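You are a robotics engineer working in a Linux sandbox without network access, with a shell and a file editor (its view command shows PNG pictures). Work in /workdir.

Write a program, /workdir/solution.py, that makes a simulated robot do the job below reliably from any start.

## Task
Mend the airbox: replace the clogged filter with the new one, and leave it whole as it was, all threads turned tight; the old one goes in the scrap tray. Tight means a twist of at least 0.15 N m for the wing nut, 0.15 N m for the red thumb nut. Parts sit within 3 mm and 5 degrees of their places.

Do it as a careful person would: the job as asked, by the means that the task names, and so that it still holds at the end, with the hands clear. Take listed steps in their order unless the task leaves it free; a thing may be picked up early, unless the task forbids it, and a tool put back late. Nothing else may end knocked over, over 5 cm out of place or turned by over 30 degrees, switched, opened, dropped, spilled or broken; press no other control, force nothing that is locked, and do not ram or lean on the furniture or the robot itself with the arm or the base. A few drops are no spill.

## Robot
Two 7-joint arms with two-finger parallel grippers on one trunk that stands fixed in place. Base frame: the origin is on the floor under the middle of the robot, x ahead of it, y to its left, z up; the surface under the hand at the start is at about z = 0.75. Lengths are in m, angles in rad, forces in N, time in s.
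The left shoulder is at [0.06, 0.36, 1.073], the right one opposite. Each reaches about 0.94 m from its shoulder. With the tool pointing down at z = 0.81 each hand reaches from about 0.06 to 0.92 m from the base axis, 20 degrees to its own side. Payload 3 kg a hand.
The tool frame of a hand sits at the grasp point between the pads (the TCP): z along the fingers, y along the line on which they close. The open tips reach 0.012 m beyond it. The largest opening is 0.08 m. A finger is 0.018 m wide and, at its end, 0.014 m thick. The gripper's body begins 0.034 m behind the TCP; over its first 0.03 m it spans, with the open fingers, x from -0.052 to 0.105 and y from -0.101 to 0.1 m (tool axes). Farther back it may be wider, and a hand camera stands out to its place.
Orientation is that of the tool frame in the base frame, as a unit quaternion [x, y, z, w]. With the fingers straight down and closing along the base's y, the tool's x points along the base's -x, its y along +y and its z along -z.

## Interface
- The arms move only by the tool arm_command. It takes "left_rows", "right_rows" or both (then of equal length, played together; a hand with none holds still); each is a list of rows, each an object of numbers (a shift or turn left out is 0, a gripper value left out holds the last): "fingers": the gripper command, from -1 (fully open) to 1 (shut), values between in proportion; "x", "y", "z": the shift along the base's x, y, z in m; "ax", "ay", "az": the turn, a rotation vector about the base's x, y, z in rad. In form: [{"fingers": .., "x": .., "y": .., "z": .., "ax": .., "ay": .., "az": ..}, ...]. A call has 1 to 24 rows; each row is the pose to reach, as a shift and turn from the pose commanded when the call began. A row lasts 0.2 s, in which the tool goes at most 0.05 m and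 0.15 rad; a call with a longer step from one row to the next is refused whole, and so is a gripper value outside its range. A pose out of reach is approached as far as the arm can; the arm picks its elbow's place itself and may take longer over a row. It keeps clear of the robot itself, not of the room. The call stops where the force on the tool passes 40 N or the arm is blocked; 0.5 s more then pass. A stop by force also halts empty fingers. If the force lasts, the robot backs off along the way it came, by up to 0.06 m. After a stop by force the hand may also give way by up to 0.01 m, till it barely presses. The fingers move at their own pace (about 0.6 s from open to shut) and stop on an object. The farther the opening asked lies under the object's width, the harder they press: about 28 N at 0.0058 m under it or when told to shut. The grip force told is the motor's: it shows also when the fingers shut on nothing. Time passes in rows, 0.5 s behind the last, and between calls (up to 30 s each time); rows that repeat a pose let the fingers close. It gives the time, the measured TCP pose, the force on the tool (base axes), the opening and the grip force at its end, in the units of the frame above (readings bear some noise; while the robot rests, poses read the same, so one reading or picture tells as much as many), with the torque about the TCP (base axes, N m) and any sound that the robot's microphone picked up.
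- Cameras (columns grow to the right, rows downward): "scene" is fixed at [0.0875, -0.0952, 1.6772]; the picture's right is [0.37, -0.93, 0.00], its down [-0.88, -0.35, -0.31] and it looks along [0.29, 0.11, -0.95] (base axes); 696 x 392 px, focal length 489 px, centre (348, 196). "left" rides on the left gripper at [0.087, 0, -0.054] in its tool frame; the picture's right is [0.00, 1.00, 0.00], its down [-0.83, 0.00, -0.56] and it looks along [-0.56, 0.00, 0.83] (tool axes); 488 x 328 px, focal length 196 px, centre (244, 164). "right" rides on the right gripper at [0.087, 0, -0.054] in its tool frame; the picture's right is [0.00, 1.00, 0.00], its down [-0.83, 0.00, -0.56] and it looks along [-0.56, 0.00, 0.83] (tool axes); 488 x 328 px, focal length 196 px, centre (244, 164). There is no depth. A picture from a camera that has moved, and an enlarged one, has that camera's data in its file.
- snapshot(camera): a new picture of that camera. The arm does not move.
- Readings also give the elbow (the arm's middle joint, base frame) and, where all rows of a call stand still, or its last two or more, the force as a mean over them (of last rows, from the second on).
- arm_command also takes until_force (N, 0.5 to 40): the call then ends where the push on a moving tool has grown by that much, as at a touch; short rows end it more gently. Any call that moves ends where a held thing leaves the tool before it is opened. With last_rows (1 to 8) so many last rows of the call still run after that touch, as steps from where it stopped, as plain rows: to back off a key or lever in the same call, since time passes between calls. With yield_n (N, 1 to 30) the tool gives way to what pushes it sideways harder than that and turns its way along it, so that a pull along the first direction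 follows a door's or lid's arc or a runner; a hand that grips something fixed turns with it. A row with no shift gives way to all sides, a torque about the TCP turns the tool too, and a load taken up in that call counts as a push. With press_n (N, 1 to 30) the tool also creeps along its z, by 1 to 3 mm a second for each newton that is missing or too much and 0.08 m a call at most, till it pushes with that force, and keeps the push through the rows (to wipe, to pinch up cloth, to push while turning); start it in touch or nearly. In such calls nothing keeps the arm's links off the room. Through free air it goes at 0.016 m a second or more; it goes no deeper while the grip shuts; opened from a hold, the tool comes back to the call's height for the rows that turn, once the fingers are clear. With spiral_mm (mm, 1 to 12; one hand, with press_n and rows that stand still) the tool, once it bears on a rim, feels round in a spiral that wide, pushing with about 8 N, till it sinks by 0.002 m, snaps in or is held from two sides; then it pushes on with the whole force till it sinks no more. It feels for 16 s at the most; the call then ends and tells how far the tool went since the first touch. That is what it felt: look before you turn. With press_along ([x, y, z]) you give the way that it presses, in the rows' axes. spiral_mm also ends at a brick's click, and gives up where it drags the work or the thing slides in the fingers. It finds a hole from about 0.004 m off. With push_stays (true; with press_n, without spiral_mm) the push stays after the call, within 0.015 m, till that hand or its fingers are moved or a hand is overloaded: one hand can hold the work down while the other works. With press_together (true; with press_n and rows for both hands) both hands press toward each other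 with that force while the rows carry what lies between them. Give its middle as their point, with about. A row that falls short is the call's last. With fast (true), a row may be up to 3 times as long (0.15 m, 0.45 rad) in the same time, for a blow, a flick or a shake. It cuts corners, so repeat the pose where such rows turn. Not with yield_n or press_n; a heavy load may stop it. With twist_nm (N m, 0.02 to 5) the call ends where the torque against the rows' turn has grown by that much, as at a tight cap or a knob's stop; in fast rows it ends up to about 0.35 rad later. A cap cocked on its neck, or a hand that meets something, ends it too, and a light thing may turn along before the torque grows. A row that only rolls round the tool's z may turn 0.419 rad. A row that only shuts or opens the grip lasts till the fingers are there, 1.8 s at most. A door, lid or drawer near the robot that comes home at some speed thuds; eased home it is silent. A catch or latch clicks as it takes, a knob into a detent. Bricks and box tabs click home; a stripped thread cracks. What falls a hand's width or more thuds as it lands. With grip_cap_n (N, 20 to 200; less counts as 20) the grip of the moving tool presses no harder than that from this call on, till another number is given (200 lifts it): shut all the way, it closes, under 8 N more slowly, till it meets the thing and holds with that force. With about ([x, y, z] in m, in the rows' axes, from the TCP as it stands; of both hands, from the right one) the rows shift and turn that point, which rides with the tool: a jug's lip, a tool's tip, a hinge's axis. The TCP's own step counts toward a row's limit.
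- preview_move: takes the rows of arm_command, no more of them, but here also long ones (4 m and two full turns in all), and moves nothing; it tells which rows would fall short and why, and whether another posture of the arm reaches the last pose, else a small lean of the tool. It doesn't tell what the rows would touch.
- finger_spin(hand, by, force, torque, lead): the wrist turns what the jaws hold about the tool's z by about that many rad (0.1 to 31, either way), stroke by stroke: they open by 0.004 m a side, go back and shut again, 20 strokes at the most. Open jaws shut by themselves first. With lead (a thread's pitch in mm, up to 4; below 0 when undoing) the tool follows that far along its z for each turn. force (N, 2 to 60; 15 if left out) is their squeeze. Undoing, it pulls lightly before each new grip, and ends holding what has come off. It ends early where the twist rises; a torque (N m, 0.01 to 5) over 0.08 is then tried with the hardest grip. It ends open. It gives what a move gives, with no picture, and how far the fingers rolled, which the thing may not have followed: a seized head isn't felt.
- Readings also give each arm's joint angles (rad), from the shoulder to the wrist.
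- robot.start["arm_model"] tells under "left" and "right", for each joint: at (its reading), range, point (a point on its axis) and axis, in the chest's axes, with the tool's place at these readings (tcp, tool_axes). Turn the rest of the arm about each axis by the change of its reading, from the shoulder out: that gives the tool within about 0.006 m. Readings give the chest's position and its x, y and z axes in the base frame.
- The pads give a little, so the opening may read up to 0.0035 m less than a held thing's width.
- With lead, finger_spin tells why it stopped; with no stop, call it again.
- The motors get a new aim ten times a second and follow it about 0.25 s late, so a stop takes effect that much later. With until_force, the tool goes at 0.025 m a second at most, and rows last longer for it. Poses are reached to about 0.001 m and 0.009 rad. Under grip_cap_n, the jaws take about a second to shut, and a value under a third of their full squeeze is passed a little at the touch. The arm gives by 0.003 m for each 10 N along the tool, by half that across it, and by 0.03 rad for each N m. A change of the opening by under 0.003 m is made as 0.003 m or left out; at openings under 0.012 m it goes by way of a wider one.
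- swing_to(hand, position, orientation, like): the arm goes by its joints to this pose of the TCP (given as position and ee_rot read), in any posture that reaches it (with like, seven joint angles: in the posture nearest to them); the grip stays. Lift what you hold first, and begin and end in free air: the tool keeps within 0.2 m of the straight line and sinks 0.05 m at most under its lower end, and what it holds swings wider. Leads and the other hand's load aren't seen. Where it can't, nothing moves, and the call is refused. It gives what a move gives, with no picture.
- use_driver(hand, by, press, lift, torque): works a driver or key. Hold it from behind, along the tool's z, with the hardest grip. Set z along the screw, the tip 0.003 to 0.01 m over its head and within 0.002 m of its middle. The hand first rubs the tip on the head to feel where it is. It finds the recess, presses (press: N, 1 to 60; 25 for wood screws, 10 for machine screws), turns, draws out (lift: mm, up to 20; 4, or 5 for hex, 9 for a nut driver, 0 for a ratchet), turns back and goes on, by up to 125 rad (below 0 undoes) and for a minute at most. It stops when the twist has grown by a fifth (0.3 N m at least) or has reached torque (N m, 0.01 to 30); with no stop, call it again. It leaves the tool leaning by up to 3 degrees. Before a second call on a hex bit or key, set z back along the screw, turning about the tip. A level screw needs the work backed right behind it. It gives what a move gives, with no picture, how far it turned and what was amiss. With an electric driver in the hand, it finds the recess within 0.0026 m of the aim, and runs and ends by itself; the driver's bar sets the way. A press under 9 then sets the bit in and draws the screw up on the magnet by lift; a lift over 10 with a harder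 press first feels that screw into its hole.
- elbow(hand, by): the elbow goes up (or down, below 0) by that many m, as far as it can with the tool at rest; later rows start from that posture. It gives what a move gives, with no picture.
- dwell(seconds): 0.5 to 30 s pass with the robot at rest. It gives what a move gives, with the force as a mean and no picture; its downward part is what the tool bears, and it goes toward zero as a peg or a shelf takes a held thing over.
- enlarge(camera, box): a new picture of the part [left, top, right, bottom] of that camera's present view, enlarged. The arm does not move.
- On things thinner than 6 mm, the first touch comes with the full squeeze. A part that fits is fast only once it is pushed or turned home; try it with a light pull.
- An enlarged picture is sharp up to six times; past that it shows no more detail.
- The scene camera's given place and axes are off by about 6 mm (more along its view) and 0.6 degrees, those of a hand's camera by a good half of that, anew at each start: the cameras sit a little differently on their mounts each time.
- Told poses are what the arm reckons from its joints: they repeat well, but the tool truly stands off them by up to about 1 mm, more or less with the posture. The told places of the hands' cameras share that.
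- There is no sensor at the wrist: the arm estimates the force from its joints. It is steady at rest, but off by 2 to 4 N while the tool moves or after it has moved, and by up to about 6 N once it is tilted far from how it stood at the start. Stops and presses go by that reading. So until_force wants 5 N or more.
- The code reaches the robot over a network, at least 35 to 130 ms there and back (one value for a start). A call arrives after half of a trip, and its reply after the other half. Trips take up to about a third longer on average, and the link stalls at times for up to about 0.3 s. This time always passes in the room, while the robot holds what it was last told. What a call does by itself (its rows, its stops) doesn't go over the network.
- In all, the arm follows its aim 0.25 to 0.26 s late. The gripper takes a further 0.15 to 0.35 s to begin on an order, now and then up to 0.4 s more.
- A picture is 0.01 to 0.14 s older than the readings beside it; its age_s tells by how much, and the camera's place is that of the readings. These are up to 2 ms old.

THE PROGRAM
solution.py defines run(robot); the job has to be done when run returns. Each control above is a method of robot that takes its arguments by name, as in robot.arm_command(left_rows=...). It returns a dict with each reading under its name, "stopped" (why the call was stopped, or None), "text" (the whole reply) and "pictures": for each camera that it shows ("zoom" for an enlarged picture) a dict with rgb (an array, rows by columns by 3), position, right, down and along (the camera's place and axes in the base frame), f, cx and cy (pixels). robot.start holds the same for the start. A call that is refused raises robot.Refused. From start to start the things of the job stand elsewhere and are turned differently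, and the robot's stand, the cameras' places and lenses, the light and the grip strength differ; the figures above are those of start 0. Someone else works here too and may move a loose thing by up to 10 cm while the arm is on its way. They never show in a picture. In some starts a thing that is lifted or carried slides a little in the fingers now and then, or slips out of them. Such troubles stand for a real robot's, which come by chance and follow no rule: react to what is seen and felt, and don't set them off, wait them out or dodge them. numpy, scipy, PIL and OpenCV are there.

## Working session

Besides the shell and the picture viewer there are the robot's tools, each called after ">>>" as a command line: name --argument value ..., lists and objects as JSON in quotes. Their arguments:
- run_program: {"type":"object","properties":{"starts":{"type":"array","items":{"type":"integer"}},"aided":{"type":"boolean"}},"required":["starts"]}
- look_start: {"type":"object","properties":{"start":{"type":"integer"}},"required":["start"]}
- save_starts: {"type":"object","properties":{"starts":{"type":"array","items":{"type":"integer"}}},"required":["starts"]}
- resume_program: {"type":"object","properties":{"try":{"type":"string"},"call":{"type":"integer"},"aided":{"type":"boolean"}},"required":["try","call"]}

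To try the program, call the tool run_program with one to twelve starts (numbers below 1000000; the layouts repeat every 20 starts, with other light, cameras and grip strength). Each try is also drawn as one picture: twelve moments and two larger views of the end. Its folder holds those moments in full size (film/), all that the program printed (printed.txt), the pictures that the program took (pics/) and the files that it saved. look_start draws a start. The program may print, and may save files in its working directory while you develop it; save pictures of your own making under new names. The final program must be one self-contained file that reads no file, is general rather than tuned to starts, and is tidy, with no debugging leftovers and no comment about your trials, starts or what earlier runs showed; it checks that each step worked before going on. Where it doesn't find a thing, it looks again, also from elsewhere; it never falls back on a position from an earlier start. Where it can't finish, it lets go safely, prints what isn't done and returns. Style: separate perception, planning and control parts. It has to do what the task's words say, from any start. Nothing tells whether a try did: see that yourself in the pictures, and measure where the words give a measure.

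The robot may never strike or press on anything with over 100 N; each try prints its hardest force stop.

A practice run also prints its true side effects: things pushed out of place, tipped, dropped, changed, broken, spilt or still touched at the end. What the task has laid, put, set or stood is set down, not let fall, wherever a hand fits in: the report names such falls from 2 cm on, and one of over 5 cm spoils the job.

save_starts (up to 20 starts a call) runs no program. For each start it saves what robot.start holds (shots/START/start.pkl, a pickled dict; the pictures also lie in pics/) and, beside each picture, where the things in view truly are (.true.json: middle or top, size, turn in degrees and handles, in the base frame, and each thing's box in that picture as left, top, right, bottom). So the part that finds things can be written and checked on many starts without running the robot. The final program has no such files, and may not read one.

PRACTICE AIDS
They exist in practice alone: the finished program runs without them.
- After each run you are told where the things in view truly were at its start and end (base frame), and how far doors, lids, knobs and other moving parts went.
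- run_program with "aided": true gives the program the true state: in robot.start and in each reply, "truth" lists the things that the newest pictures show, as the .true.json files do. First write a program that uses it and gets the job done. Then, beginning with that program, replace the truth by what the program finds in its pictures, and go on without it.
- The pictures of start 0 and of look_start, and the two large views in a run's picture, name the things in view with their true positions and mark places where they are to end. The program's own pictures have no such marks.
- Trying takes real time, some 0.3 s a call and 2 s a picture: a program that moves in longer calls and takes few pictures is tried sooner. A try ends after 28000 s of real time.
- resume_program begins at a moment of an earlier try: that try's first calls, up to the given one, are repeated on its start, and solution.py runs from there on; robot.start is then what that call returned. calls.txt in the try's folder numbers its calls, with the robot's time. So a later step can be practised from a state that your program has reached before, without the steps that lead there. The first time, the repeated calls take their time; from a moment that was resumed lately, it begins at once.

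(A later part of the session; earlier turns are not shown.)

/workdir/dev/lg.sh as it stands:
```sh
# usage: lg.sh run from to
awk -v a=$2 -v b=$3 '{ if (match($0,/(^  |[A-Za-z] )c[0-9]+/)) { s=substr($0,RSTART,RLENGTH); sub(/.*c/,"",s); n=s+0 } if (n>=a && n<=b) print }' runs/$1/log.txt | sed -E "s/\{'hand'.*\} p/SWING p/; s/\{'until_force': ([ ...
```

```bash
cd /workdir && grep -n "STEP\|HUNT\|SLIP\|INJECT\|TROUBLE\|limit" runs/054_start130/log.txt | cut -c1-140 | tail -12; sh dev/lg.sh 054_start130 596 660 170
```

```text
299:INJECT end plate [0.308, 0.221, 0.802] 
303:SLIPPED c349 end plate [0.31 0.22 0.8 ] T([0.308, 0.22, 0.757], -30.0, 0) H([0.373, -0.011], -96.0)
306:HUNT c351 end plate
320:STEP c371 5
346:STEP c397 6
416:HUNT c468 wing nut
440:STEP c503 7
467:STEP c531 8
492:STEP c557 9
560:HUNT c627 wing nut
684:STEP c750 4
698:TROUBLE c763 Traceback (most recent call last):
  c596 t1012 n3  p[0.3674,0.0147,0.9201] y0.17 F[0.5,-1.6,-0.3] w0.0459 g0.0 q0.1,0.1  
  c597 t1013 n3  p[0.3575,0.04,0.9205] y0.44 F[-0.3,-3.0,0.8] w0.0459 g0.1 q0.1,0.1  
  c598 t1014 n3  p[0.3471,0.0648,0.9205] y0.70 F[-2.0,0.4,1.1] w0.0459 g0.1 q0.2,0.2  
  c599 t1015 n3  p[0.3367,0.0899,0.9202] y0.96 F[-1.1,-3.6,-0.4] w0.0459 g0.1 q0.3,0.2  
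  c600 t1016 n3  p[0.3266,0.1143,0.9204] y1.23 F[-1.9,-1.7,0.0] w0.0459 g0.0 q0.4,0.2  
  c601 t1018 n3  p[0.3154,0.1395,0.9203] y1.49 F[2.4,-2.6,0.8] w0.0459 g0.1 q0.5,0.2  
  c602 t1019 n3  p[0.3062,0.165,0.9204] y1.75 F[3.2,-0.8,-1.2] w0.0459 g0.0 q0.6,0.2  
  c603 t1020 n0 SWING p[0.3059,0.1652,0.92] y1.75 F[3.0,-0.6,-1.2] w0.0459 g0.1 q0.6,0.2  
  c604 t1022 n3  p[0.2952,0.1899,0.9206] y2.02 F[2.2,-2.5,-0.5] w0.0459 g0.1 q0.7,0.7  
  c605 t1022 n0 SWING p[0.2948,0.1902,0.9208] y2.02 F[2.8,-2.4,-0.2] w0.0459 g0.0 q0.7,0.7  
  c606 t1024 n3  p[0.29,0.2026,0.9201] y2.14 F[0.7,-1.6,-1.8] w0.0459 g0.1 q1.1,1.2  
  c607 t1025 n2  p[0.2899,0.2025,0.9201] y2.14 F[0.8,-1.7,-1.9] w0.0459 g0.0 q1.1,1.2  
  c608 t1026 n2  p[0.2899,0.2025,0.9201] y2.14 F[0.8,-1.7,-1.8] w0.0459 g0.0 q1.1,1.2  
  c609 t1027 n2  p[0.2901,0.2031,0.92] y2.15 F[1.2,-2.2,-1.2] w0.0459 g0.0 q1.1,1.2  
  c610 t1027 n2  p[0.2894,0.2034,0.9203] y2.15 F[1.0,-1.9,-1.4] w0.0459 g0.1 q1.1,1.2  
  c611 t1028 n2  p[0.2894,0.2034,0.9203] y2.15 F[1.0,-1.9,-1.4] w0.0459 g0.2 q1.1,1.2  
  c612 t1029 n3  p[0.2878,0.2181,0.9204] y2.35 F[-0.1,-2.7,-1.6] w0.0459 g0.0 q1.1,1.3  
  c613 t1031 n0 SWING p[0.2875,0.2182,0.9206] y2.35 F[1.7,-2.2,-0.5] w0.0459 g0.0 q0.7,0.8  
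  c614 t1032 n3  p[0.286,0.2326,0.9201] y2.55 F[1.2,-3.8,-0.3] w0.0459 g0.0 q0.7,0.9  
  c615 t1034 n0 SWING p[0.2857,0.2331,0.9202] y2.54 F[1.4,-3.8,-0.3] w0.0459 g0.0 q0.6,0.5  
  c616 t1034 n2  p[0.2852,0.2332,0.8641] y2.54 F[-0.8,-1.1,-1.2] w0.0459 g0.1 q0.7,0.5  
  c617 t1036 n0 SWING p[0.2853,0.2329,0.8641] y2.54 F[-0.3,-1.9,-1.3] w0.0459 g0.0 q0.6,0.3  
  c618 t1036 n2  p[0.2856,0.2332,0.8077] y2.55 F[0.2,-2.6,0.1] w0.0459 g0.1 q0.7,0.3  
  c619 t1037 n0 SWING p[0.2857,0.2328,0.8076] y2.54 F[0.4,-2.8,-0.3] w0.0459 g0.0 q0.7,0.3  
  c620 t1038 n3  p[0.2779,0.2385,0.8074] y2.54 F[1.8,-3.6,0.0] w0.0459 g0.1 q0.8,0.2  
  c621 t1039 n0 SWING p[0.278,0.2384,0.8073] y2.54 F[2.1,-3.8,0.0] w0.0459 g0.0 q0.8,0.2  
  c622 t1040 n1  p[0.2772,0.2382,0.8058] y2.54 F[1.9,-2.4,0.5] w0.0459 g0.0 q0.8,0.2  
  c623 t1041 n0 SWING p[0.2773,0.2383,0.806] y2.54 F[2.3,-2.4,0.6] w0.0459 g0.0 q0.8,0.2  
grip c623 wing nut [0.3,0.223,0.766,2.542,0.75]
  c624 t1042 n1  p[0.2773,0.2385,0.8059] y2.54 F[1.0,-2.8,0.1] w0.0459 g0.0 q0.8,0.2  
  c625 t1043 n6 uf8 p[0.2839,0.2344,0.7891] y2.55 F[1.8,-2.9,0.9] w0.0459 g0.1 q0.9,0.2  
  c626 t1045 n7 uf8 p[0.2979,0.2243,0.7715] y2.55 F[1.9,-2.0,-0.5] w0.0459 g0.2 q0.9,0.1  
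  c627 t1046 n2  p[0.2839,0.2341,0.79] y2.55 F[3.6,-2.9,0.2] w0.0459 g0.0 q0.9,0.2  
HUNT c627 wing nut
  c628 t1047 n2  p[0.2844,0.2337,0.8098] y2.55 F[1.5,-2.6,0.2] w0.0459 g0.0 q0.8,0.2  
  c629 t1048 n2  p[0.2841,0.2337,0.8097] y2.55 F[1.5,-2.7,0.2] w0.0459 g0.0 q0.8,0.2  
  c630 t1050 n2  p[0.2842,0.2338,0.8097] y2.55 F[1.4,-2.6,0.2] w0.0459 g0.0 q0.8,0.2  
  c631 t1050 n2  p[0.2841,0.2337,0.8097] y2.55 F[1.5,-2.7,0.2] w0.0459 g0.1 q0.8,0.2  
  c632 t1051 n2  p[0.2842,0.2338,0.8097] y2.55 F[1.5,-2.6,0.3] w0.0459 g0.0 q0.8,0.2  
  c633 t1052 n2  p[0.2841,0.2338,0.8097] y2.55 F[1.4,-2.7,0.2] w0.0459 g0.2 q0.8,0.2  
  c634 t1053 n2  p[0.2841,0.2338,0.8097] y2.55 F[1.4,-2.6,0.3] w0.0459 g0.1 q0.8,0.2  
  c635 t1054 n2  p[0.2841,0.2338,0.8097] y2.55 F[1.5,-2.5,0.3] w0.0459 g0.0 q0.8,0.2  
  c636 t1054 n2  p[0.2842,0.2337,0.8097] y2.55 F[1.5,-2.7,0.2] w0.0459 g0.0 q0.8,0.2  
  c637 t1055 n3  p[0.2842,0.2338,0.8097] y2.55 F[1.4,-2.6,0.3] w0.0459 g0.0 q0.8,0.2  
  c638 t1056 n3  p[0.2842,0.2338,0.8097] y2.55 F[1.3,-2.6,0.2] w0.0459 g0.1 q0.8,0.2  
  c639 t1057 n3  p[0.2842,0.2338,0.8097] y2.55 F[1.4,-2.8,0.2] w0.0459 g0.0 q0.8,0.2  
  c640 t1057 n3  p[0.2842,0.2338,0.8097] y2.55 F[1.4,-2.6,0.2] w0.0459 g0.0 q0.8,0.2  
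  c641 t1058 n3  p[0.2842,0.2338,0.8097] y2.55 F[1.4,-2.6,0.2] w0.0459 g0.0 q0.8,0.2  
  c642 t1059 n3  p[0.2841,0.2338,0.8097] y2.55 F[1.3,-2.6,0.2] w0.0459 g0.0 q0.8,0.2  
  c643 t1060 n2  p[0.2842,0.2338,0.8097] y2.55 F[1.4,-2.6,0.2] w0.0459 g0.1 q0.8,0.2  
  c644 t1061 n2  p[0.2842,0.2338,0.8097] y2.55 F[1.3,-2.6,0.2] w0.0459 g0.1 q0.8,0.2  
  c645 t1062 n2  p[0.2842,0.2338,0.8097] y2.55 F[1.3,-2.5,0.3] w0.0459 g0.1 q0.8,0.2  
  c646 t1063 n2  p[0.2841,0.2338,0.8097] y2.55 F[1.3,-2.6,0.3] w0.0459 g0.1 q0.8,0.2  
  c647 t1064 n2  p[0.2842,0.2337,0.8097] y2.55 F[1.3,-2.5,0.3] w0.0459 g0.1 q0.8,0.2  
  c648 t1065 n2  p[0.2842,0.2338,0.8097] y2.55 F[1.4,-2.5,0.3] w0.0459 g0.1 q0.8,0.2  
  c649 t1066 n2  p[0.2841,0.2338,0.8097] y2.55 F[1.4,-2.4,0.1] w0.0459 g0.1 q0.8,0.2  
  c650 t1066 n2  p[0.2842,0.2338,0.8097] y2.55 F[1.3,-2.6,0.2] w0.0459 g0.1 q0.8,0.2  
  c651 t1068 n2  p[0.2842,0.2338,0.8097] y2.55 F[1.3,-2.6,0.2] w0.0459 g0.0 q0.8,0.2  
  c652 t1068 n3  p[0.2841,0.2338,0.8097] y2.55 F[1.3,-2.5,0.1] w0.0459 g0.0 q0.8,0.2  
  c653 t1069 n3  p[0.2841,0.2338,0.8097] y2.55 F[1.2,-2.5,0.3] w0.0459 g0.0 q0.8,0.2  
  c654 t1070 n3  p[0.2841,0.2338,0.8097] y2.55 F[1.3,-2.6,0.1] w0.0459 g0.1 q0.8,0.2  
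  c655 t1071 n3  p[0.2841,0.2338,0.8097] y2.55 F[1.4,-2.6,0.4] w0.0459 g0.0 q0.8,0.2  
  c656 t1072 n3  p[0.2842,0.2338,0.8097] y2.55 F[1.3,-2.4,0.2] w0.0459 g0.0 q0.8,0.2  
  c657 t1072 n3  p[0.2842,0.2338,0.8097] y2.55 F[1.3,-2.5,0.3] w0.0459 g0.1 q0.8,0.2  
  c658 t1073 n2  p[0.2841,0.2338,0.8097] y2.55 F[1.3,-2.5,0.1] w0.0459 g0.0 q0.8,0.2  
  c659 t1074 n2  p[0.2842,0.2337,0.8097] y2.55 F[1.3,-2.5,0.2] w0.0459 g0.1 q0.8,0.2  
  c660 t1075 n2  p[0.2842,0.2337,0.8097] y2.55 F[1.3,-2.4,0.1] w0.0459 g0.0 q0.8,0.2  
```

```bash
cd /workdir && cat src/3_perception.py
```

```text
# ----------------------------------------------------------------------------
# Perception
# ----------------------------------------------------------------------------


def ramp(values, low, high):
    return np.clip((values - low) / (high - low), 0, 1)


class View:
    """A picture with its camera, and the (model, pose) pairs that ride on the hand or stand about."""

    def __init__(self, picture, mount_error=None, riders=(), others=()):
        self.rgb = np.asarray(picture["rgb"])
        self.f, self.centre = picture["f"], np.array([picture["cx"], picture["cy"]]) - 0.5
        axes = np.array([picture["right"], picture["down"], picture["along"]], float).T
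        self.told = Pose(picture["position"], Rotation.from_matrix(axes).as_matrix())
        self.pose = self.told * (mount_error or Pose())
        self.riders, self.blockers = list(riders), [*riders, *others]
        self.size = np.array(self.rgb.shape[1::-1])
        self.tone = cv2.GaussianBlur(np.log(self.rgb.astype(np.float32) + 30), (0, 0), 0.7)
        self._maps = {}

    def project(self, points):
        q = self.pose.local(points)
        return self.centre + self.f * q[..., :2] / np.maximum(q[..., 2:], 1e-3)

    def shows(self, points, border=3):
        pixels = self.project(points)
        return ((pixels > border) & (pixels < self.size - 1 - border)).all(-1)

    def at_height(self, pixels, z):
        """Where the rays of these pixels meet the level z."""
        flat = (np.asarray(pixels, float) - self.centre) / self.f
        rays = np.concatenate([flat, np.ones_like(flat[..., :1])], -1) @ self.pose.R.T
        return self.pose.p + rays * (z - self.pose.p[2]) / np.minimum(rays[..., 2:], -1e-3)

    def scale(self, point):
        """Pixels to the metre at that point."""
        return self.f / max(self.pose.local(point)[2], 0.02)

    def normals(self, points, tangents):
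        along = self.project(points + 1e-4 * tangents) - self.project(points)
        along /= np.linalg.norm(along, axis=-1, keepdims=True) + 1e-12
        return np.stack([-along[..., 1], along[..., 0]], -1)

    def sample(self, image, points):
        """The image's values where the points show; 0 outside the picture."""
        pixels = np.rint(self.project(points)).astype(int)
        u, v = pixels[..., 0], pixels[..., 1]
        inside = (u >= 0) & (u < self.size[0]) & (v >= 0) & (v < self.size[1])
        return image[v * inside, u * inside] * inside

    def beside(self, things):
        """1 at the pixels that none of the (model, pose) pairs covers."""
        mask = np.ones(self.rgb.shape[:2], np.uint8)
        for model, pose in things:
            for solid in model.solids:
                pixels = np.clip(self.project(pose.apply(solid.hull)), -1e4, 1e4).astype(np.int32)
                cv2.fillConvexPoly(mask, cv2.convexHull(pixels), 0)
        return mask.astype(np.float32)

    def clear(self, but=None):
        """1 at the pixels that nothing on the hand covers."""
        riders = [(model, pose) for model, pose in self.riders if model is not but]
        key = ("clear", len(riders))
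        if key not in self._maps:
            self._maps[key] = self.beside(riders)
        return self._maps[key]

    def tint(self, name):
        """Per pixel how much it has that colour (0 to 1)."""
        if name not in self._maps:
            r, g, b = np.log(cv2.GaussianBlur(self.rgb.astype(np.float32), (0, 0), 0.7) + 6).transpose(2, 0, 1)
            redness, yellowness = r - g, g - b
            self._maps[name] = {
                "red": ramp(redness - 0.4 * np.maximum(yellowness, 0), 0.22, 0.42),
                "yellow": ramp(yellowness - 0.5 * redness, 0.45, 0.7),
                "brass": ramp(yellowness - redness, 0.18, 0.38),
                "blue": ramp(-redness - yellowness, 0.3, 0.6),
            }[name]
        return self._maps[name]

    def edge_field(self, blur):
        """Per pixel the doubled angle of the colour gradient, as a complex number: near 1 in size on clean edges."""
        blur = round(max(blur, 0.7) * 2) / 2
        if blur not in self._maps:
            tone = cv2.GaussianBlur(self.tone, (0, 0), max(0.5, 0.4 * blur))
            gx, gy = (cv2.Scharr(tone, cv2.CV_32F, *d) / 32 for d in ((1, 0), (0, 1)))
            power = (gx * gx + gy * gy).sum(2)
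            floor = 6 * np.percentile(power, 40) + 1e-6
            real, imaginary, power = (cv2.GaussianBlur(image, (0, 0), blur) for image in
                                      ((gx * gx - gy * gy).sum(2), 2 * (gx * gy).sum(2), power))
            self._maps[blur] = ((real + 1j * imaginary) / (power + floor)).astype(np.complex64)
        return self._maps[blur]

    def agreement(self, points, tangents, blur=1.0, shifts=np.zeros((1, 3))):
        """For each shift and edge point how well the picture shows such an edge there (-1 to 1)."""
        n = self.normals(points, tangents)
        field = self.sample(self.edge_field(blur), points + shifts[:, None])
        return (field * (n[:, 0] - 1j * n[:, 1]) ** 2).real

    def nearest_edges(self, pixels, normals, reach):
        """Along each normal, the offset of the likeliest edge (pixels) and a weight for it."""
        offsets = np.arange(-np.ceil(2 * reach) - 1, np.ceil(2 * reach) + 1.1, 0.5)
        side = np.stack([normals[:, 1], -normals[:, 0]], -1)
        profile = 0
        for k in (-1.5, 0, 1.5):
            at = (pixels + k * side)[:, None] + offsets[:, None] * normals[:, None]
            at = at.astype(np.float32)
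            profile = profile + cv2.remap(self.tone, at[..., 0], at[..., 1], cv2.INTER_CUBIC,
                                          borderMode=cv2.BORDER_REPLICATE) / 3
        slope = np.linalg.norm(profile[:, 2:] - profile[:, :-2], axis=2)
        before, here, after = slope[:, :-2], slope[:, 1:-1], slope[:, 2:]
        offsets = offsets[2:-2]
        strength = here / (here + 0.06)
        merit = ((here >= before) & (here > after)) * strength * np.exp(-0.5 * (offsets / reach) ** 2)
        k, rows = merit.argmax(1), np.arange(len(pixels))
        a, b, c = before[rows, k], here[rows, k], after[rows, k]
        fine = np.clip(0.25 * (a - c) / np.minimum(a - 2 * b + c, -1e-9), -0.25, 0.25)
        return offsets[k] + fine, strength[rows, k] ** 2 * (merit[rows, k] > 0)


ALL_WAYS = np.eye(6)
ON_A_LEVEL = ALL_WAYS[[0, 1, 5]]
ON_A_LEVEL_ROUND = ALL_WAYS[[0, 1]]


def solve_edges(place, count, reaches):
    """Fit parameters so that model edges lie on picture edges.

    place(x) gives a list of (view, points, tangents); reaches are the search widths in metres.
    """
    x = np.zeros(count)
    for reach in reaches:
        targets = []
        for view, points, tangents in place(x):
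            pixels, normals = view.project(points), view.normals(points, tangents)
            width = max(reach * view.scale(points.mean(0)), 1.0)
            offsets, weights = view.nearest_edges(pixels, normals, width)
            targets.append((pixels + offsets[:, None] * normals, normals, weights, width))

        def misses(x):
            return np.concatenate([((view.project(points) - goal) * normals).sum(1) / width
                                   for (view, points, _), (goal, normals, _, width) in zip(place(x), targets)])

        weights = np.concatenate([t[2] for t in targets])
        miss = misses(x)
        slopes = np.array([(misses(x + 1e-5 * e) - miss) / 1e-5 for e in np.eye(count)]).T
        step = np.zeros(count)
        for softness in (1.0, 0.6, 0.4, 0.4):
            w = weights / (1 + ((miss + slopes @ step) / softness) ** 2) ** 2
            normal = slopes.T @ (w[:, None] * slopes)
            step = -np.linalg.solve(normal + 1e-4 * np.diag(np.diag(normal)) + 30 * np.eye(count),
                                    slopes.T @ (w * miss))
        x = x + step
    return x


def likeness(model, pose, views, shifts=np.zeros((1, 3)), slack=0.0, most=400):
    """How well the views show the model at the pose moved by each shift: about 0 by chance, 1 at best."""
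    edges = paint = shown = expected = 0
    for view in views:
        points, tangents = model.seen_edges(pose, view) if len(shifts) == 1 else model.facing_edges(pose, view.pose.p)
        every = len(points) // most + 1
        points, tangents = pose.apply(points[::every]), tangents[::every] @ pose.R.T
        mask = view.clear(model)
        clear = view.sample(mask, points + shifts[:, None]) if len(shifts) > 1 else np.ones((1, len(points)))
        marks = view.agreement(points, tangents, max(1.0, slack * view.scale(pose.p)), shifts)
        edges, shown, expected = edges + (marks * clear).sum(1), shown + clear.sum(1), expected + len(points)
        if model.tint:
            spots = pose.apply(model.paint) + shifts[:, None]
            share = view.sample(view.tint(model.tint) * mask, spots).sum(1) / (view.sample(mask, spots).sum(1) + 0.5)
            paint = paint + share * clear.sum(1)
    count = np.maximum(shown, 0.5 * expected) + 5
    return (edges + paint) / (2 * count) if model.tint else edges / count


def spill(model, pose, view):
    """How much of the band round the model's outline has its colour too, where nothing else accounts for that."""
    corners = np.clip(view.project(pose.apply(model.hull)), -1e4, 1e4).astype(np.int32)
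    outside = cv2.fillConvexPoly(np.ones(view.rgb.shape[:2], np.uint8), cv2.convexHull(corners), 0)
    distance = cv2.distanceTransform(outside, cv2.DIST_L2, 3) / view.scale(pose.p)
    coloured = [b for b in view.blockers if b[0].tint and b[0] is not model]
    band = (distance > 0.0015) & (distance < 0.005) & (view.beside(coloured) > 0)
    return float((view.tint(model.tint) * band).sum() / (band.sum() + 1))


def refine(model, pose, views, ways, reach=0.002):
    """Move the pose in the given ways (rows: shift, turn) onto the edges that the views show."""
    for reaches in (reach * np.array([1, 1, 0.6, 0.6]), np.minimum(0.6 * reach, [0.0007, 0.0005, 0.0004, 0.0003, 0.0003])):
        seen = [(view, *model.seen_edges(pose, view)) for view in views]
        seen = [s for s in seen if len(s[1]) >= 8]
        if not seen:
            break

        def shifted(x, start=pose):
            return start.moved(*np.split(x @ ways, 2))

        def place(x):
            at = shifted(x)
            return [(view, at.apply(points), tangents @ at.R.T) for view, points, tangents in seen]

        pose = shifted(solve_edges(place, len(ways), reaches))
    return pose


def grid(span, step, first, second):
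    """Shifts that fill a square in the plane of two axes."""
    ticks = np.arange(-span, span + step / 2, step)
    return (ticks[:, None, None] * np.asarray(first) + ticks[:, None] * np.asarray(second)).reshape(-1, 3)


def no_handicap(pose):
    return 0.0


def best_match(model, views, guesses, shifts, step, ways, keep, handicap=no_handicap):
    """Try every shift of every guess and refine the best few; a handicap of 1 rules a pose out.

    Gives the best pose and its score.
    """
    found = []
    for pose in guesses:
        scores = likeness(model, pose, views, shifts, 0.6 * step, most=90)
        found += [(scores[k], pose.moved(shifts[k])) for k in np.argsort(-scores)[:8]]
    starts = []
    for _, pose in sorted(found, key=lambda f: -f[0]):
        if len(starts) < keep and all(np.abs(pose.apply(model.hull) - other.apply(model.hull)).max() > 2.5 * step
                                      for other in starts) and handicap(pose) < 1:
            starts.append(pose)
    found = []
    for start in starts:
        pose = refine(model, start, views, ways, step)
        spilt = np.mean([spill(model, pose, view) for view in views]) if model.tint else 0.0
        found.append((pose, float(likeness(model, pose, views)[0] - handicap(pose) - min(0.6 * spilt, 0.12))))
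    return max(found, key=lambda f: f[1], default=(guesses[0], 0.0))


def tiled(views, guesses, span, step):
    """Guesses and shifts that cover the level square round each guess, in tiles over which the model looks alike."""
    distance = min(np.linalg.norm(view.pose.p - guesses[0].p) for view in views)
    tiles = int(np.ceil(span / (0.2 * distance)))
    middles = (2 * np.arange(tiles) + 1 - tiles) * span / tiles
    return ([guess.moved((x, y, 0)) for x, y, guess in product(middles, middles, guesses)],
            grid(span / tiles, step, (1, 0, 0), (0, 1, 0)))


def search(model, views, guess, span, swing=np.pi, step=None, keep=4, handicap=no_handicap):
    """Find the model on the level of the guess, within span of it and turned by swing at most."""
    step = step or max(model.radius / 25, 2 / max(view.scale(guess.p) for view in views), span / 40)
    angles = [0.0]
    if model.symmetry:
        swing = min(swing, model.symmetry / 2)
        angles = np.linspace(-swing, swing, 2 * int(np.ceil(swing * model.radius / step / 1.5)) + 1)
    guesses, shifts = tiled(views, [guess.moved(spin=(0, 0, angle)) for angle in angles], span, step)
    return best_match(model, views, guesses, shifts, step, ON_A_LEVEL if model.symmetry else ON_A_LEVEL_ROUND, keep, handicap)


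def search_lying(model, views, guesses, span, heights, step, allowed):
    """Find the model lying like one of the guesses, within span of it and at one of the heights over it."""
    def edge_on(pose):
        """A flat thing that no view faces is not told from any straight edge."""
        eyes = pose.local([view.pose.p for view in views])
        return model.height < model.radius / 2 and (eyes[:, 2] < 0.3 * np.linalg.norm(eyes, axis=1)).all()

    guesses, shifts = tiled(views, guesses, span, step)
    shifts = np.vstack([shifts + height * UP for height in heights])
    return best_match(model, views, guesses, shifts, step, ALL_WAYS, 12, lambda pose: float(edge_on(pose) or not allowed(pose)))


def search_in_hand(model, views, tool, hold, rolls, span=0.006):
    """Find how the model lies between the fingers, having slid or swung from the hold (its pose in the tool frame)."""
    x, y, z = tool.R.T
    still = np.zeros(3)
    ways = [np.r_[axis, still] for axis in (x, y, z)] + [np.r_[still, z]] * bool(model.symmetry)
    step = max(model.radius / 80, 0.0004, span / 20)

    def crosswise(pose):
        return 0.09 * min(abs(tool.local(pose.p)[0] - hold.p[0]) / span, 1)

    def match(pitches, ways):
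        guesses = [tool * Pose(R=turn((0, pitch, 0))) * hold * Pose(R=turn((0, 0, roll)))
                   for pitch in pitches for roll in rolls]
        return best_match(model, views, guesses, grid(span, step, x, z), step, np.array(ways), 5, crosswise)

    slid, swung = match([0], ways), match(np.linspace(-0.21, 0.21, 7), ways + [np.r_[still, y]])
    return swung if swung[1] > slid[1] + 0.04 else slid


def search_on_stud(model, views, seat, swing):
    """Find a nut anywhere on the length of its stud."""
    shifts = np.vstack([grid(0.003, 0.0006, (1, 0, 0), (0, 1, 0)) + (0, 0, z) for z in np.arange(-0.001, 0.009, 0.001)])
    angles = np.linspace(-swing, swing, 2 * int(swing / 0.07) + 1) if model.symmetry else [0]
    ways = ALL_WAYS[[0, 1, 2, 5] if model.symmetry else [0, 1, 2]]
    return best_match(model, views, [seat.moved(spin=(0, 0, a)) for a in angles], shifts, 0.0006, ways, 5)


def blobs(view, tint, z, smallest, largest, known=()):
    """Places on the level z of the patches of that colour whose area (square metres) is within the bounds.

    Patches on the coloured ones among the known (model, pose) pairs do not count.
    """
    mask = np.ones(view.rgb.shape[:2], np.float32)
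    for model, pose in sorted(known, key=lambda k: k[1].p[2]):
        mask[view.beside([(model, pose)]) == 0] = not model.tint
    mask = view.clear() * cv2.erode(mask, np.ones((5, 5)))
    count, _, stats, middles = cv2.connectedComponentsWithStats((view.tint(tint) * mask > 0.5).astype(np.uint8))
    places = [(view.at_height(middles[k], z), stats[k, cv2.CC_STAT_AREA]) for k in range(1, count)]
    places.sort(key=lambda p: -p[1])
    return [place for place, area in places if smallest < area / view.scale(place) ** 2 < largest]


def crossing(eyes, marks):
    """The point nearest to the lines from the eyes through the marks, and by how much the lines miss it."""
    ways = [(mark - eye) / np.linalg.norm(mark - eye) for eye, mark in zip(eyes, marks)]
    across = [np.eye(3) - np.outer(way, way) for way in ways]
    point = np.linalg.pinv(sum(across)) @ sum(a @ eye for a, eye in zip(across, eyes))
    return point, max(np.linalg.norm(a @ (point - eye)) for a, eye in zip(across, eyes))


def find_coloured(model, views, z):
    """The best match of a coloured thing that stands on the level z, anywhere in the views."""
    area = np.pi * model.radius ** 2
    places = [p for view in views for p in blobs(view, model.tint, z + 0.8 * model.height, 0.15 * area, 3 * area)[:4]]
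    found = [search(model, views, Pose((*p[:2], z)), 0.6 * model.radius, keep=1) for p in places if p[0] < 0.8]
    return max(found, key=lambda f: f[1], default=(None, 0.0))


def find_closed_box(cover, views):
    """The cover on the box, by its two red nuts. Gives its pose and likeness."""
    found = []
    for view in views:
        nuts = blobs(view, "red", BENCH + RIM + 0.018, 0.0002, 0.0012)[:8]
        for a, b in product(nuts, nuts):
            if abs(np.linalg.norm(a - b) - 2 * STUD_Y) < 0.015 and a[1] > b[1]:
                guess = Pose.level(*(a + b)[:2] / 2, BENCH + RIM, np.arctan2(b[0] - a[0], a[1] - b[1]))
                pose = refine(cover, guess, [view], ON_A_LEVEL, 0.005)
                found.append((pose, float(likeness(cover, pose, [view], slack=0.003)[0])))
    return max(found, key=lambda f: f[1], default=(None, 0.0))


def find_bench_corner(views, box, tray):
    """The bench's front left corner, from the edges where its light top ends: before the box and left of the tray.

    Gives its pose and the weaker edge's contrast.
    """
    def contrast(points, inward):
        total = 0
        for view in views:
            tone = view.tone.mean(2)
            inner, outer = points + 0.005 * inward, points - 0.005 * inward
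            shown = view.sample(view.clear(), inner) * view.sample(view.clear(), outer)
            total = total + (np.clip(view.sample(tone, inner) - view.sample(tone, outer), 0, 0.3) * shown).mean(1)
        return total / 0.3 / len(views)

    found = []
    for yaw in np.arange(-0.2, 0.201, 0.02):
        frame = Pose.level(box.p[0], box.p[1], BENCH, yaw)
        fronts = np.arange(-0.35, -0.06, 0.002)
        lefts = max(frame.local(tray.p)[1], 0.05) + np.arange(0.04, 0.35, 0.002)
        front = contrast(frame.apply([[(x, y, 0) for y in np.arange(-0.45, 0.25, 0.01)] for x in fronts]), frame.R[:, 0])
        x0 = fronts[front.argmax()]
        left = contrast(frame.apply([[(x0 + x, y, 0) for x in np.arange(0, 0.25, 0.01)] for y in lefts]), -frame.R[:, 1])
        found.append((frame * Pose((x0, lefts[left.argmax()], 0)), front.max(), left.max()))
    pose, front, left = max(found, key=lambda f: 2 * f[1] + f[2])
    return pose, float(min(front, left))


def fit_mount(views, model, pose, error):
    """Fit the hand camera's error on its mount and the model's pose together."""
    for reaches in ([0.006, 0.005, 0.004, 0.003, 0.002], [0.0015, 0.001, 0.0007], [0.0005, 0.0004, 0.0003, 0.0003]):
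        for view in views:
            view.pose = view.told * error
        chosen = [view for view in views if view.scale(pose.p) * reaches[0] < 15]
        seen = [(view, *model.seen_edges(pose, view)) for view in chosen]
        seen = [s for s in seen if len(s[1]) >= 8]
        if not seen:
            break

        def changed(x, error=error, pose=pose):
            return error.moved(x[:3], x[3:6]), pose.moved((x[6], x[7], 0), (0, 0, x[8]))

        def place(x):
            mount, at = changed(x)
            for view in views:
                view.pose = view.told * mount
            return [(view, at.apply(points), tangents @ at.R.T) for view, points, tangents in seen]

        x = solve_edges(place, 9, reaches)
        place(x)
        error, pose = changed(x)
    return error, pose


def calibrate(ahead, reverse, others, model, pose):
    """Find the hand camera's true place on its mount from views of one thing.

    The reverse views are taken half a turn of the hand from those ahead, which doubles the sideways error.
    Gives the mount's error, the thing's pose and the least likeness among the views.
    """
    def slid(shift):
        """Camera and thing shifted together on the level, which looks the same in the views ahead."""
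        return error.moved(ahead[-1].told.R.T @ shift), pose.moved(shift)

    error, pose = fit_mount(ahead, model, pose, Pose())
    error, pose = slid(ahead[-1].told.R @ error.p * (-1, -1, 0))
    for view in reverse:
        view.pose = view.told * error
    error, pose = slid((search(model, reverse, pose, 0.028, 0.03, 0.001)[0].p - pose.p) / 2)
    views = ahead + reverse + others
    error, pose = fit_mount(views, model, pose, error)
    return error, pose, min(float(likeness(model, pose, [view])[0]) for view in views)


class Camera:
    """A hand camera, with what has been learnt about its place on the mount."""

    def __init__(self, robot, name):
        self.robot, self.name, self.error = robot, name, Pose()

    def view(self, riders, others):
        return View(self.robot.snapshot(camera=self.name)["pictures"][self.name], self.error, riders, others)

    def close_up(self, view, point, radius):
        """An enlarged picture of the ball of that radius, while the hand still stands as for the view."""
        half = view.size / view.size[1] * np.clip(radius * view.scale(point), view.size[1] / 12, view.size[1] / 2)
        middle = np.clip(view.project(point) + 0.5, half, view.size - half)
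        box = np.rint(np.r_[middle - half, middle + half]).astype(int).tolist()
        picture = self.robot.enlarge(camera=self.name, box=box)["pictures"]["zoom"]
        return View(picture, self.error, view.riders, view.blockers[len(view.riders):])
```

```bash
cd /workdir && sh dev/lg.sh 054_start130 557 596 170 | head -50;  sh dev/lg.sh 054_start130 740 770 200; cat dev/spy.py | head -120
```

```text
sight c557 end plate at[0.3583,-0.0085,0.812] yaw-5.5 err[0.34 0.45 0.5 ] tyaw-1.0 tilt0 0.6743
STEP c557 9
  c558 t956 n2  p[0.4016,0.028,0.8745] y-0.12 F[-3.1,-3.9,0.7] w0.0442 g0.0 q0.3,-0.4  
  c559 t957 n2  p[0.4448,0.0655,0.8743] y-0.15 F[-1.7,-1.4,-0.4] w0.0442 g0.1 q0.4,-0.3  
  c560 t958 n0 SWING p[0.4444,0.0655,0.8745] y-0.15 F[-1.7,-1.1,-0.4] w0.0442 g0.1 q0.4,-0.3  
  c561 t958 n2  p[0.4882,0.1028,0.8748] y-0.17 F[-2.8,-0.6,-0.3] w0.0442 g0.1 q0.6,-0.3  
  c562 t959 n0 SWING p[0.4881,0.1026,0.8743] y-0.17 F[-2.7,-1.2,-0.2] w0.0442 g0.0 q0.6,-0.3  
  c563 t960 n3  p[0.488,0.1031,0.8088] y-0.17 F[-1.2,-0.9,1.2] w0.0442 g0.1 q0.7,-0.3  
  c564 t962 n0 SWING p[0.4883,0.1026,0.8082] y-0.17 F[-2.3,-1.1,1.0] w0.0442 g0.2 q0.7,0.0  
grip c564 wing nut [0.48,0.105,0.764,-0.175,0.2]
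  c565 t963 n1  p[0.4882,0.1028,0.8083] y-0.17 F[-2.5,-1.0,1.1] w0.0442 g0.1 q0.7,-0.0  
  c566 t964 n5 uf8 p[0.4837,0.1041,0.7858] y-0.17 F[-0.5,-2.2,1.8] w0.0442 g0.1 q0.7,0.0  
  c567 t966 n6 uf8 p[0.4795,0.1044,0.7644] y-0.17 F[0.4,1.1,1.5] w0.0442 g0.1 q0.8,0.0  
  c568 t968 n1  p[0.4795,0.1043,0.7645] y-0.17 F[0.4,0.9,1.6] w0.0155 g32.9 q0.8,0.0  
  c569 t969 n3  p[0.4842,0.1033,0.7892] y-0.17 F[-0.4,-1.7,-0.6] w0.0155 g33.4 q0.7,0.0  
  c570 t974 n2  p[0.4844,0.1034,0.8253] y-0.17 F[-1.2,-2.4,-0.4] w0.0158 g0.1 q0.6,0.0  
  c571 t976 n0 {'seconds': 1.5} p[0.4846,0.1035,0.8255] y-0.17 F[-0.8,-2.5,-0.4] w0.0152 g33.6 q0.6,0.0  
  c572 t977 n3  p[0.4403,0.1323,0.8254] y0.13 F[0.1,-1.9,0.7] w0.0152 g33.1 q0.6,0.0  
  c573 t978 n3  p[0.3959,0.1642,0.8255] y0.44 F[0.7,-0.3,0.5] w0.0152 g33.1 q0.6,0.1  
  c574 t979 n3  p[0.3524,0.1942,0.8251] y0.74 F[0.7,-2.2,1.5] w0.0152 g33.1 q0.6,0.1  
  c575 t980 n3  p[0.3082,0.2235,0.8258] y1.05 F[1.0,-3.9,0.1] w0.0149 g32.8 q0.6,0.2  
  c576 t981 n1  p[0.3075,0.2239,0.8132] y1.05 F[-0.3,-3.1,-1.1] w0.0149 g32.8 q0.6,0.2  
hold c578 wing nut at[0.3143,0.2202,0.8004] yaw152.9 err[ 1.33  3.2  -2.15] tyaw146.0 tilt89 0.5917 p[-0.23 -7.67 12.84] r[ 86.03  43.93 -41.54]
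  c579 t983 n1  p[0.3071,0.2202,0.8101] y1.05 F[-1.4,-2.1,0.3] w0.0149 g33.2 q0.6,0.2  
  c580 t985 n7 uf7 p[0.3073,0.2197,0.7778] y1.05 F[-0.3,-3.0,1.0] w0.0149 g32.5 q0.7,0.2  
  c581 t987 n7 uf6 p[0.3073,0.2196,0.7707] y1.05 F[-1.6,-3.7,3.5] w0.0149 g32.7 q0.7,0.2  
down c581 wing nut -0.0036 [0.307,0.22,0.77,1.047,0.0] 1.6378
  c582 t988 n1  p[0.3075,0.2196,0.7696] y1.05 F[-0.6,-2.9,1.0] w0.0459 g0.0 q0.7,0.2  
  c583 t990 n4  p[0.3076,0.2196,0.8146] y1.05 F[0.8,-1.5,-2.4] w0.0459 g0.1 q0.6,0.2  
  c584 t991 n2  p[0.3072,0.2192,0.8556] y1.04 F[0.2,-2.4,-2.8] w0.0459 g0.1 q0.5,0.2  
  c585 t993 n8  p[0.3263,0.2152,0.8556] y0.00 F[-1.8,-0.2,0.0] w0.0459 g0.1 q0.5,0.0  
  c588 t995 n8  p[0.3201,0.2259,0.8554] y1.05 F[-0.2,-3.8,0.5] w0.0459 g0.1 q0.6,0.2  
examined c590 wing nut at[0.3127,0.2145,0.7563] yaw145.7 err[-0.94  0.97  0.38] tyaw146.0 tilt90 1.5562 [0.3058,0.2185,0.7546] 0.8284
  c591 t1007 n3  p[0.3195,0.2257,0.9206] y1.05 F[-1.4,-3.2,-2.3] w0.0459 g0.1 q0.5,0.2  
  c592 t1009 n9  p[0.3783,-0.0112,0.9202] y-0.10 F[-0.1,-1.7,0.7] w0.0459 g0.1 q0.0,0.1  
sight c595 housing at[0.3583,-0.0087,0.75] yaw-5.6 err[-0.77  0.93  0.  ] tyaw-6.0 tilt0 0.7336
  c596 t1012 n3  p[0.3674,0.0147,0.9201] y0.17 F[0.5,-1.6,-0.3] w0.0459 g0.0 q0.1,0.1  
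  c740 t1140 n3  p[0.2841,0.2338,0.8097] y2.55 F[1.2,-2.3,0.3] w0.0459 g0.0 q0.8,0.2  
  c741 t1141 n3  p[0.2842,0.2338,0.8097] y2.55 F[1.2,-2.4,0.4] w0.0459 g0.1 q0.8,0.2  
  c742 t1142 n2  p[0.2841,0.2338,0.8097] y2.55 F[1.3,-2.3,0.4] w0.0459 g0.1 q0.8,0.2  
  c743 t1142 n3  p[0.2841,0.2338,0.8097] y2.55 F[1.2,-2.3,0.3] w0.0459 g0.0 q0.8,0.2  
  c744 t1143 n3  p[0.2842,0.2338,0.8097] y2.55 F[1.3,-2.3,0.3] w0.0459 g0.0 q0.8,0.2  
  c745 t1144 n3  p[0.2842,0.2338,0.8097] y2.55 F[1.3,-2.3,0.5] w0.0459 g0.0 q0.8,0.2  
  c746 t1145 n3  p[0.2841,0.2338,0.8097] y2.55 F[1.2,-2.3,0.5] w0.0459 g0.0 q0.8,0.2  
  c747 t1146 n3  p[0.2842,0.2337,0.8097] y2.55 F[1.2,-2.2,0.3] w0.0459 g0.1 q0.8,0.2  
  c748 t1147 n3  p[0.2841,0.2338,0.8097] y2.55 F[1.3,-2.3,0.4] w0.0459 g0.0 q0.8,0.2  
  c749 t1148 n3  p[0.2842,0.2338,0.8097] y2.55 F[1.2,-2.4,0.3] w0.0459 g0.0 q0.8,0.2  
  c750 t1148 n3  p[0.2841,0.2338,0.8097] y2.55 F[1.2,-2.4,0.3] w0.0459 g0.0 q0.8,0.2  
STEP c750 4
  c751 t1149 n3  p[0.2842,0.2338,0.8097] y2.55 F[1.2,-2.3,0.4] w0.0459 g0.0 q0.8,0.2  
  c752 t1150 n3  p[0.2842,0.2338,0.8097] y2.55 F[1.2,-2.3,0.3] w0.0459 g0.1 q0.8,0.2  
  c753 t1151 n2  p[0.2842,0.2338,0.8097] y2.55 F[1.3,-2.3,0.3] w0.0459 g0.0 q0.8,0.2  
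  c754 t1152 n3  p[0.2842,0.2338,0.8097] y2.55 F[1.2,-2.3,0.3] w0.0459 g0.1 q0.8,0.2  
  c755 t1152 n3  p[0.2842,0.2338,0.8097] y2.55 F[1.3,-2.3,0.3] w0.0459 g0.0 q0.8,0.2  
  c756 t1153 n3  p[0.2842,0.2338,0.8097] y2.55 F[1.2,-2.3,0.3] w0.0459 g0.1 q0.8,0.2  
  c757 t1154 n3 uf15 p[0.2841,0.2338,0.8107] y2.55 F[0.9,-2.5,-0.2] w0.0459 g0.1 q0.8,0.2  
  c758 t1155 n2  p[0.2841,0.2337,0.8106] y2.55 F[0.8,-2.4,-0.2] w0.0459 g0.0 q0.8,0.2  
  c759 t1156 n2  p[0.2841,0.2338,0.8106] y2.55 F[0.9,-2.4,-0.3] w0.0459 g0.0 q0.8,0.2  
  c760 t1156 n2  p[0.2841,0.2338,0.8106] y2.55 F[0.9,-2.5,-0.3] w0.0459 g0.1 q0.8,0.2  
  c761 t1157 n3  p[0.2841,0.2337,0.8106] y2.55 F[1.0,-2.5,-0.2] w0.0459 g0.0 q0.8,0.2  
  c762 t1158 n3  p[0.2841,0.2338,0.8106] y2.55 F[0.9,-2.4,-0.3] w0.0459 g0.1 q0.8,0.2  
  c763 t1159 n2  p[0.2841,0.2338,0.8106] y2.55 F[1.0,-2.4,-0.1] w0.0459 g0.0 q0.8,0.2  
TROUBLE c763 Traceback (most recent call last):
  File "solution.py",line 2501,in run
    to_do[0][1]()
    ~~~~~~~~~~~^^
  File "solution.py",line 2440,in take_off
    self.handler.set_aside(part)
    ~~~~~~~~~~~~~~~~~~~~~~^^^^^^
  File "solution.py",line 2233,in set_aside
    self.carry(part,partial(self.park,avoid),lambda: not avoid and part not in world.inside and stands_free(world,part))
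    ~~~~~~~~~~^^^^^^^^^^^^^^^^^^^^^^^^^^^^^^^^^^^^^^^^^^^^^^^^^^^^^^^^^^^^^^^^^^^^^^^^^^^^^^^^^^^^^^^^^^^^^^^^^^^^^^^^^^^^^^
  File "solution.py",line 2220,in carry
    self.pick(part)
    ~~~~~~~~~^^^^^^
  File "solution.py",line 2084,in pick
    grip = self.reach_for(part,failed)
  File "solution.py",line 2070,in reach_for
    self.hover_over(part,failed)
    ~~~~~~~~~~~~~~~^^^^^^^^^^^^^^
  File "solution.py",line 1905,in hover_over
    return grips[self.pilot.travel_to_any([backed(grip,HOVER) for grip in grips])]
                 ~~~~~~~~~~~~~~~~~~~~~~~~^^^^^^^^^^^^^^^^^^^^^^^^^^^^^^^^^^^^^^^^^
  File "solution.py",line 1621,in travel_to_any
    raise Blocked
<run_path>.Blocked: no safe way for the hand

  c764 t1160 n3  p[0.2841,0.2337,0.8106] y2.55 F[1.0,-2.5,-0.2] w0.0459 g0.1 q0.8,0.2  
  c765 t1160 n3  p[0.2841,0.2337,0.8106] y2.55 F[0.9,-2.4,-0.1] w0.0459 g0.0 q0.8,0.2  
  c766 t1161 n3  p[0.2841,0.2337,0.8106] y2.55 F[0.9,-2.4,-0.2] w0.0459 g0.0 q0.8,0.2  
  c767 t1162 n12 uf15 p[0.2841,0.2338,0.8106] y2.55 F[0.8,-2.3,-0.2] w0.0459 g0.0 q0.8,0.2  


# ---- dev only ----
import pickle, traceback, time
np.set_printoptions(precision=2, suppress=True, linewidth=200)
class Spy:
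    def __init__(s, robot):
        s.r = robot; s.start = robot.start; s.Refused = robot.Refused; s.n = 0; s.truth = robot.start.get('truth') or []; s.f = open('log.txt', 'w'); s.t = 0; s.T = {}
    def log(s, *a): print(*a, file=s.f, flush=True)
    def __getattr__(s, name):
        def call(**kw):
            s.n += 1
            r = getattr(s.r, name)(**kw)
            for p in (r.get('pictures') or {}).values(): p['tag'] = s.n
            if 'truth' in r and name == 'snapshot':
                s.truth = r['truth']; stale(s)
                for t in s.truth:
                    if 'centre' in t and any(k in t['name'] for k in ('tray', 'leaflet', 'filter housing')):
                        o = s.T.get(t['name'])
                        if o and np.abs(np.subtract(o['centre'], t['centre'])).max() > 0.008: s.log('   MOVED', s.n, t['name'], o['centre'], o['yaw'], t['centre'], t['yaw'])
                        s.T[t['name']] = t
            if 'right_position' in r:
                s.t = r['t']; o = {k: v for k, v in kw.items() if not k.endswith('rows')}
                g = lambda k: r[('left_' if 'left_rows' in kw or kw.get('hand') == 'left' else 'right_') + k]
                s.log(f"  c{s.n} t{r['t']:.0f} n{len(kw.get('right_rows', []))} {o or ''} p{g('position')} y{Pose(R=Rotation.from_quat(g('ee_rot')).as_matrix()).yaw:.2f} F{g('contact_force')} Mz{g('moment')[2]} w{g('grip_width')} g{g('grip_force')} q{g('joint angles')[1]:.1f},{g('joint angles')[2]:.1f}", short(r['stopped']), r.get('heard') or '')
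            return r
        return call
STALE = set(); LOST = [None]
def stale(s):
    w = JOB.world
    for th in w.parts + [w.tray, w.housing]:
        if th.pose is None: continue
        t = truth_of(th, th.pose.p)
        if t and ('thumb' not in th.name or sum('thumb' in x['name'] for x in s.truth) == 2):
            d = np.linalg.norm(np.array(t['centre'][:2]) - th.pose.p[:2]); key = (th.name, round(t['centre'][0], 2), round(t['centre'][1], 2))
            if d > 0.022 and not (th.pose.p[2] == BENCH and th is LOST[0]) and key not in STALE: STALE.add(key); s.log(f'STALE c{s.n}', th.name, th.pose.p[:2], '->', t['centre'], t['yaw'], t['tilt'])
STATES = {}
def checkpoint(k):
    w = JOB.world; pk = lambda p: p and (p.p.tolist(), p.R.tolist())
    STATES[k] = dict(n=SPY.n, t=SPY.t, things={t.name: pk(t.pose) for t in w.parts + [w.housing, w.tray, w.leaflet]}, corner=pk(w.corner), inside=[p.name for p in w.inside],
                     error=pk(JOB.camera.error), aim=pk(JOB.arm.aim), aim_yaw=float(JOB.arm.aim_yaw))
    pickle.dump(STATES, open('states.pkl', 'wb'))
def restore(st):
    w = JOB.world; T = {t.name: t for t in w.parts + [w.housing, w.tray, w.leaflet]}; un = lambda p: p and Pose(*p)
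    for n, p in st['things'].items(): T[n].pose = un(p)
    w.corner, w.inside, JOB.camera.error, JOB.arm.aim, JOB.arm.aim_yaw = un(st['corner']), [T[n] for n in st['inside']], un(st['error']), un(st['aim']), st['aim_yaw']
def short(t):
    import re
    return 'STOP ' + re.sub(r'stopped in |\(right hand\)|the | on tool', '', t)[:60] if t else ''
SPY = None; REC = []
KEY = {'cover': 'cover', 'housing': 'filter housing', 'scrap tray': 'scrap tray'}
def truth_of(thing, near):
    key = KEY.get(thing.name, 'thumb' if 'thumb' in thing.name else thing.name)
    c = [t for t in SPY.truth if key in t['name'] and 'centre' in t]
    return min(c, key=lambda t: np.linalg.norm(np.array(t['centre'])[:2] - near[:2]), default=None)
def note(what, *a, peek=False):
    out = []; thing = None
    if what == 'STEP': checkpoint(a[0])
    if what == "SLIPPED": LOST[0] = a[0]
    if what == "grip": LOST[0] = None
    for x in a:
        if isinstance(x, Thing): thing = x; out.append(x.name)
        elif isinstance(x, Pose) and thing is not None and x is a[1]:
            t = truth_of(thing, x.p); mid = x.apply((0.014 * (thing.name == "housing"), 0, (thing.model.height if thing.name != "housing" else .09) / 2))
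            out.append(f"at{np.round(x.p, 4).tolist()} yaw{np.degrees(x.yaw):.1f}" + (f" err{(mid - t['centre']) * 1000} tyaw{t['yaw'] + 90} tilt{t['tilt']}" if t else ''))
        elif isinstance(x, Pose): out.append(f"p{x.p * 1000} r{np.degrees(turn_vector(x.R @ DOWN))}")
        elif isinstance(x, float): out.append(f"{x:.4f}")
        else: out.append(str(x))
    if peek and SPY.start.get('truth') is not None:
        SPY.snapshot(camera='right'); t = truth_of(thing, JOB.arm.pose.p); h = truth_of(JOB.world.housing, JOB.arm.pose.p)
        out.append(f"T{t and (t['centre'], t['yaw'], t['tilt'])} H{h and (h['centre'][:2], h['yaw'])}")
    SPY.log(f"{what} c{SPY.n}", *out)
_vi = View.__init__
def _view_init(self, picture, *a, **k):
    _vi(self, picture, *a, **k)
    if 'tag' in picture:
        names = {id(t.model): t.name for t in JOB.world.parts + [JOB.world.housing, JOB.world.tray, JOB.world.leaflet]}
        pk = lambda L: [(names.get(id(m), 'fingers'), p.p, p.R) for m, p in L]
        REC.append(dict(tag=picture['tag'], err=(JOB.camera.error.p, JOB.camera.error.R), opening=JOB.arm.opening, riders=pk(self.riders), others=pk(self.blockers[len(self.riders):]), truth=SPY.truth))
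View.__init__ = _view_init
_ji = Job.__init__
def _job_init(self, robot):
    global JOB
    JOB = self; _ji(self, robot); self.arm, self.camera = self.handler.arm, self.handler.eyes.camera
Job.__init__ = _job_init
_run = run
def run(robot):
    global SPY
    SPY = Spy(robot); t0 = time.process_time()
    try: _run(SPY)
    except Exception:
        SPY.log(traceback.format_exc()); print(traceback.format_exc()[-300:])
    pickle.dump(REC, open('views.pkl', 'wb')); print(f'cpu {time.process_time() - t0:.0f}')
```

```bash
cd /workdir && ls runs/054_start130 | head; sed -n '624,632p' runs/054_start130/calls.txt | cut -c1-400
```

```text
calls.txt
film
film.png
log.txt
pics
printed.txt
solution.py
states.pkl
views.pkl
624 1041.8 s arm_command
625 1043.4 s arm_command
626 1045.4 s arm_command
627 1046.3 s arm_command
628 1047.2 s arm_command
629 1048.3 s arm_command
630 1049.6 s arm_command
631 1050.3 s arm_command
632 1051.1 s arm_command
```

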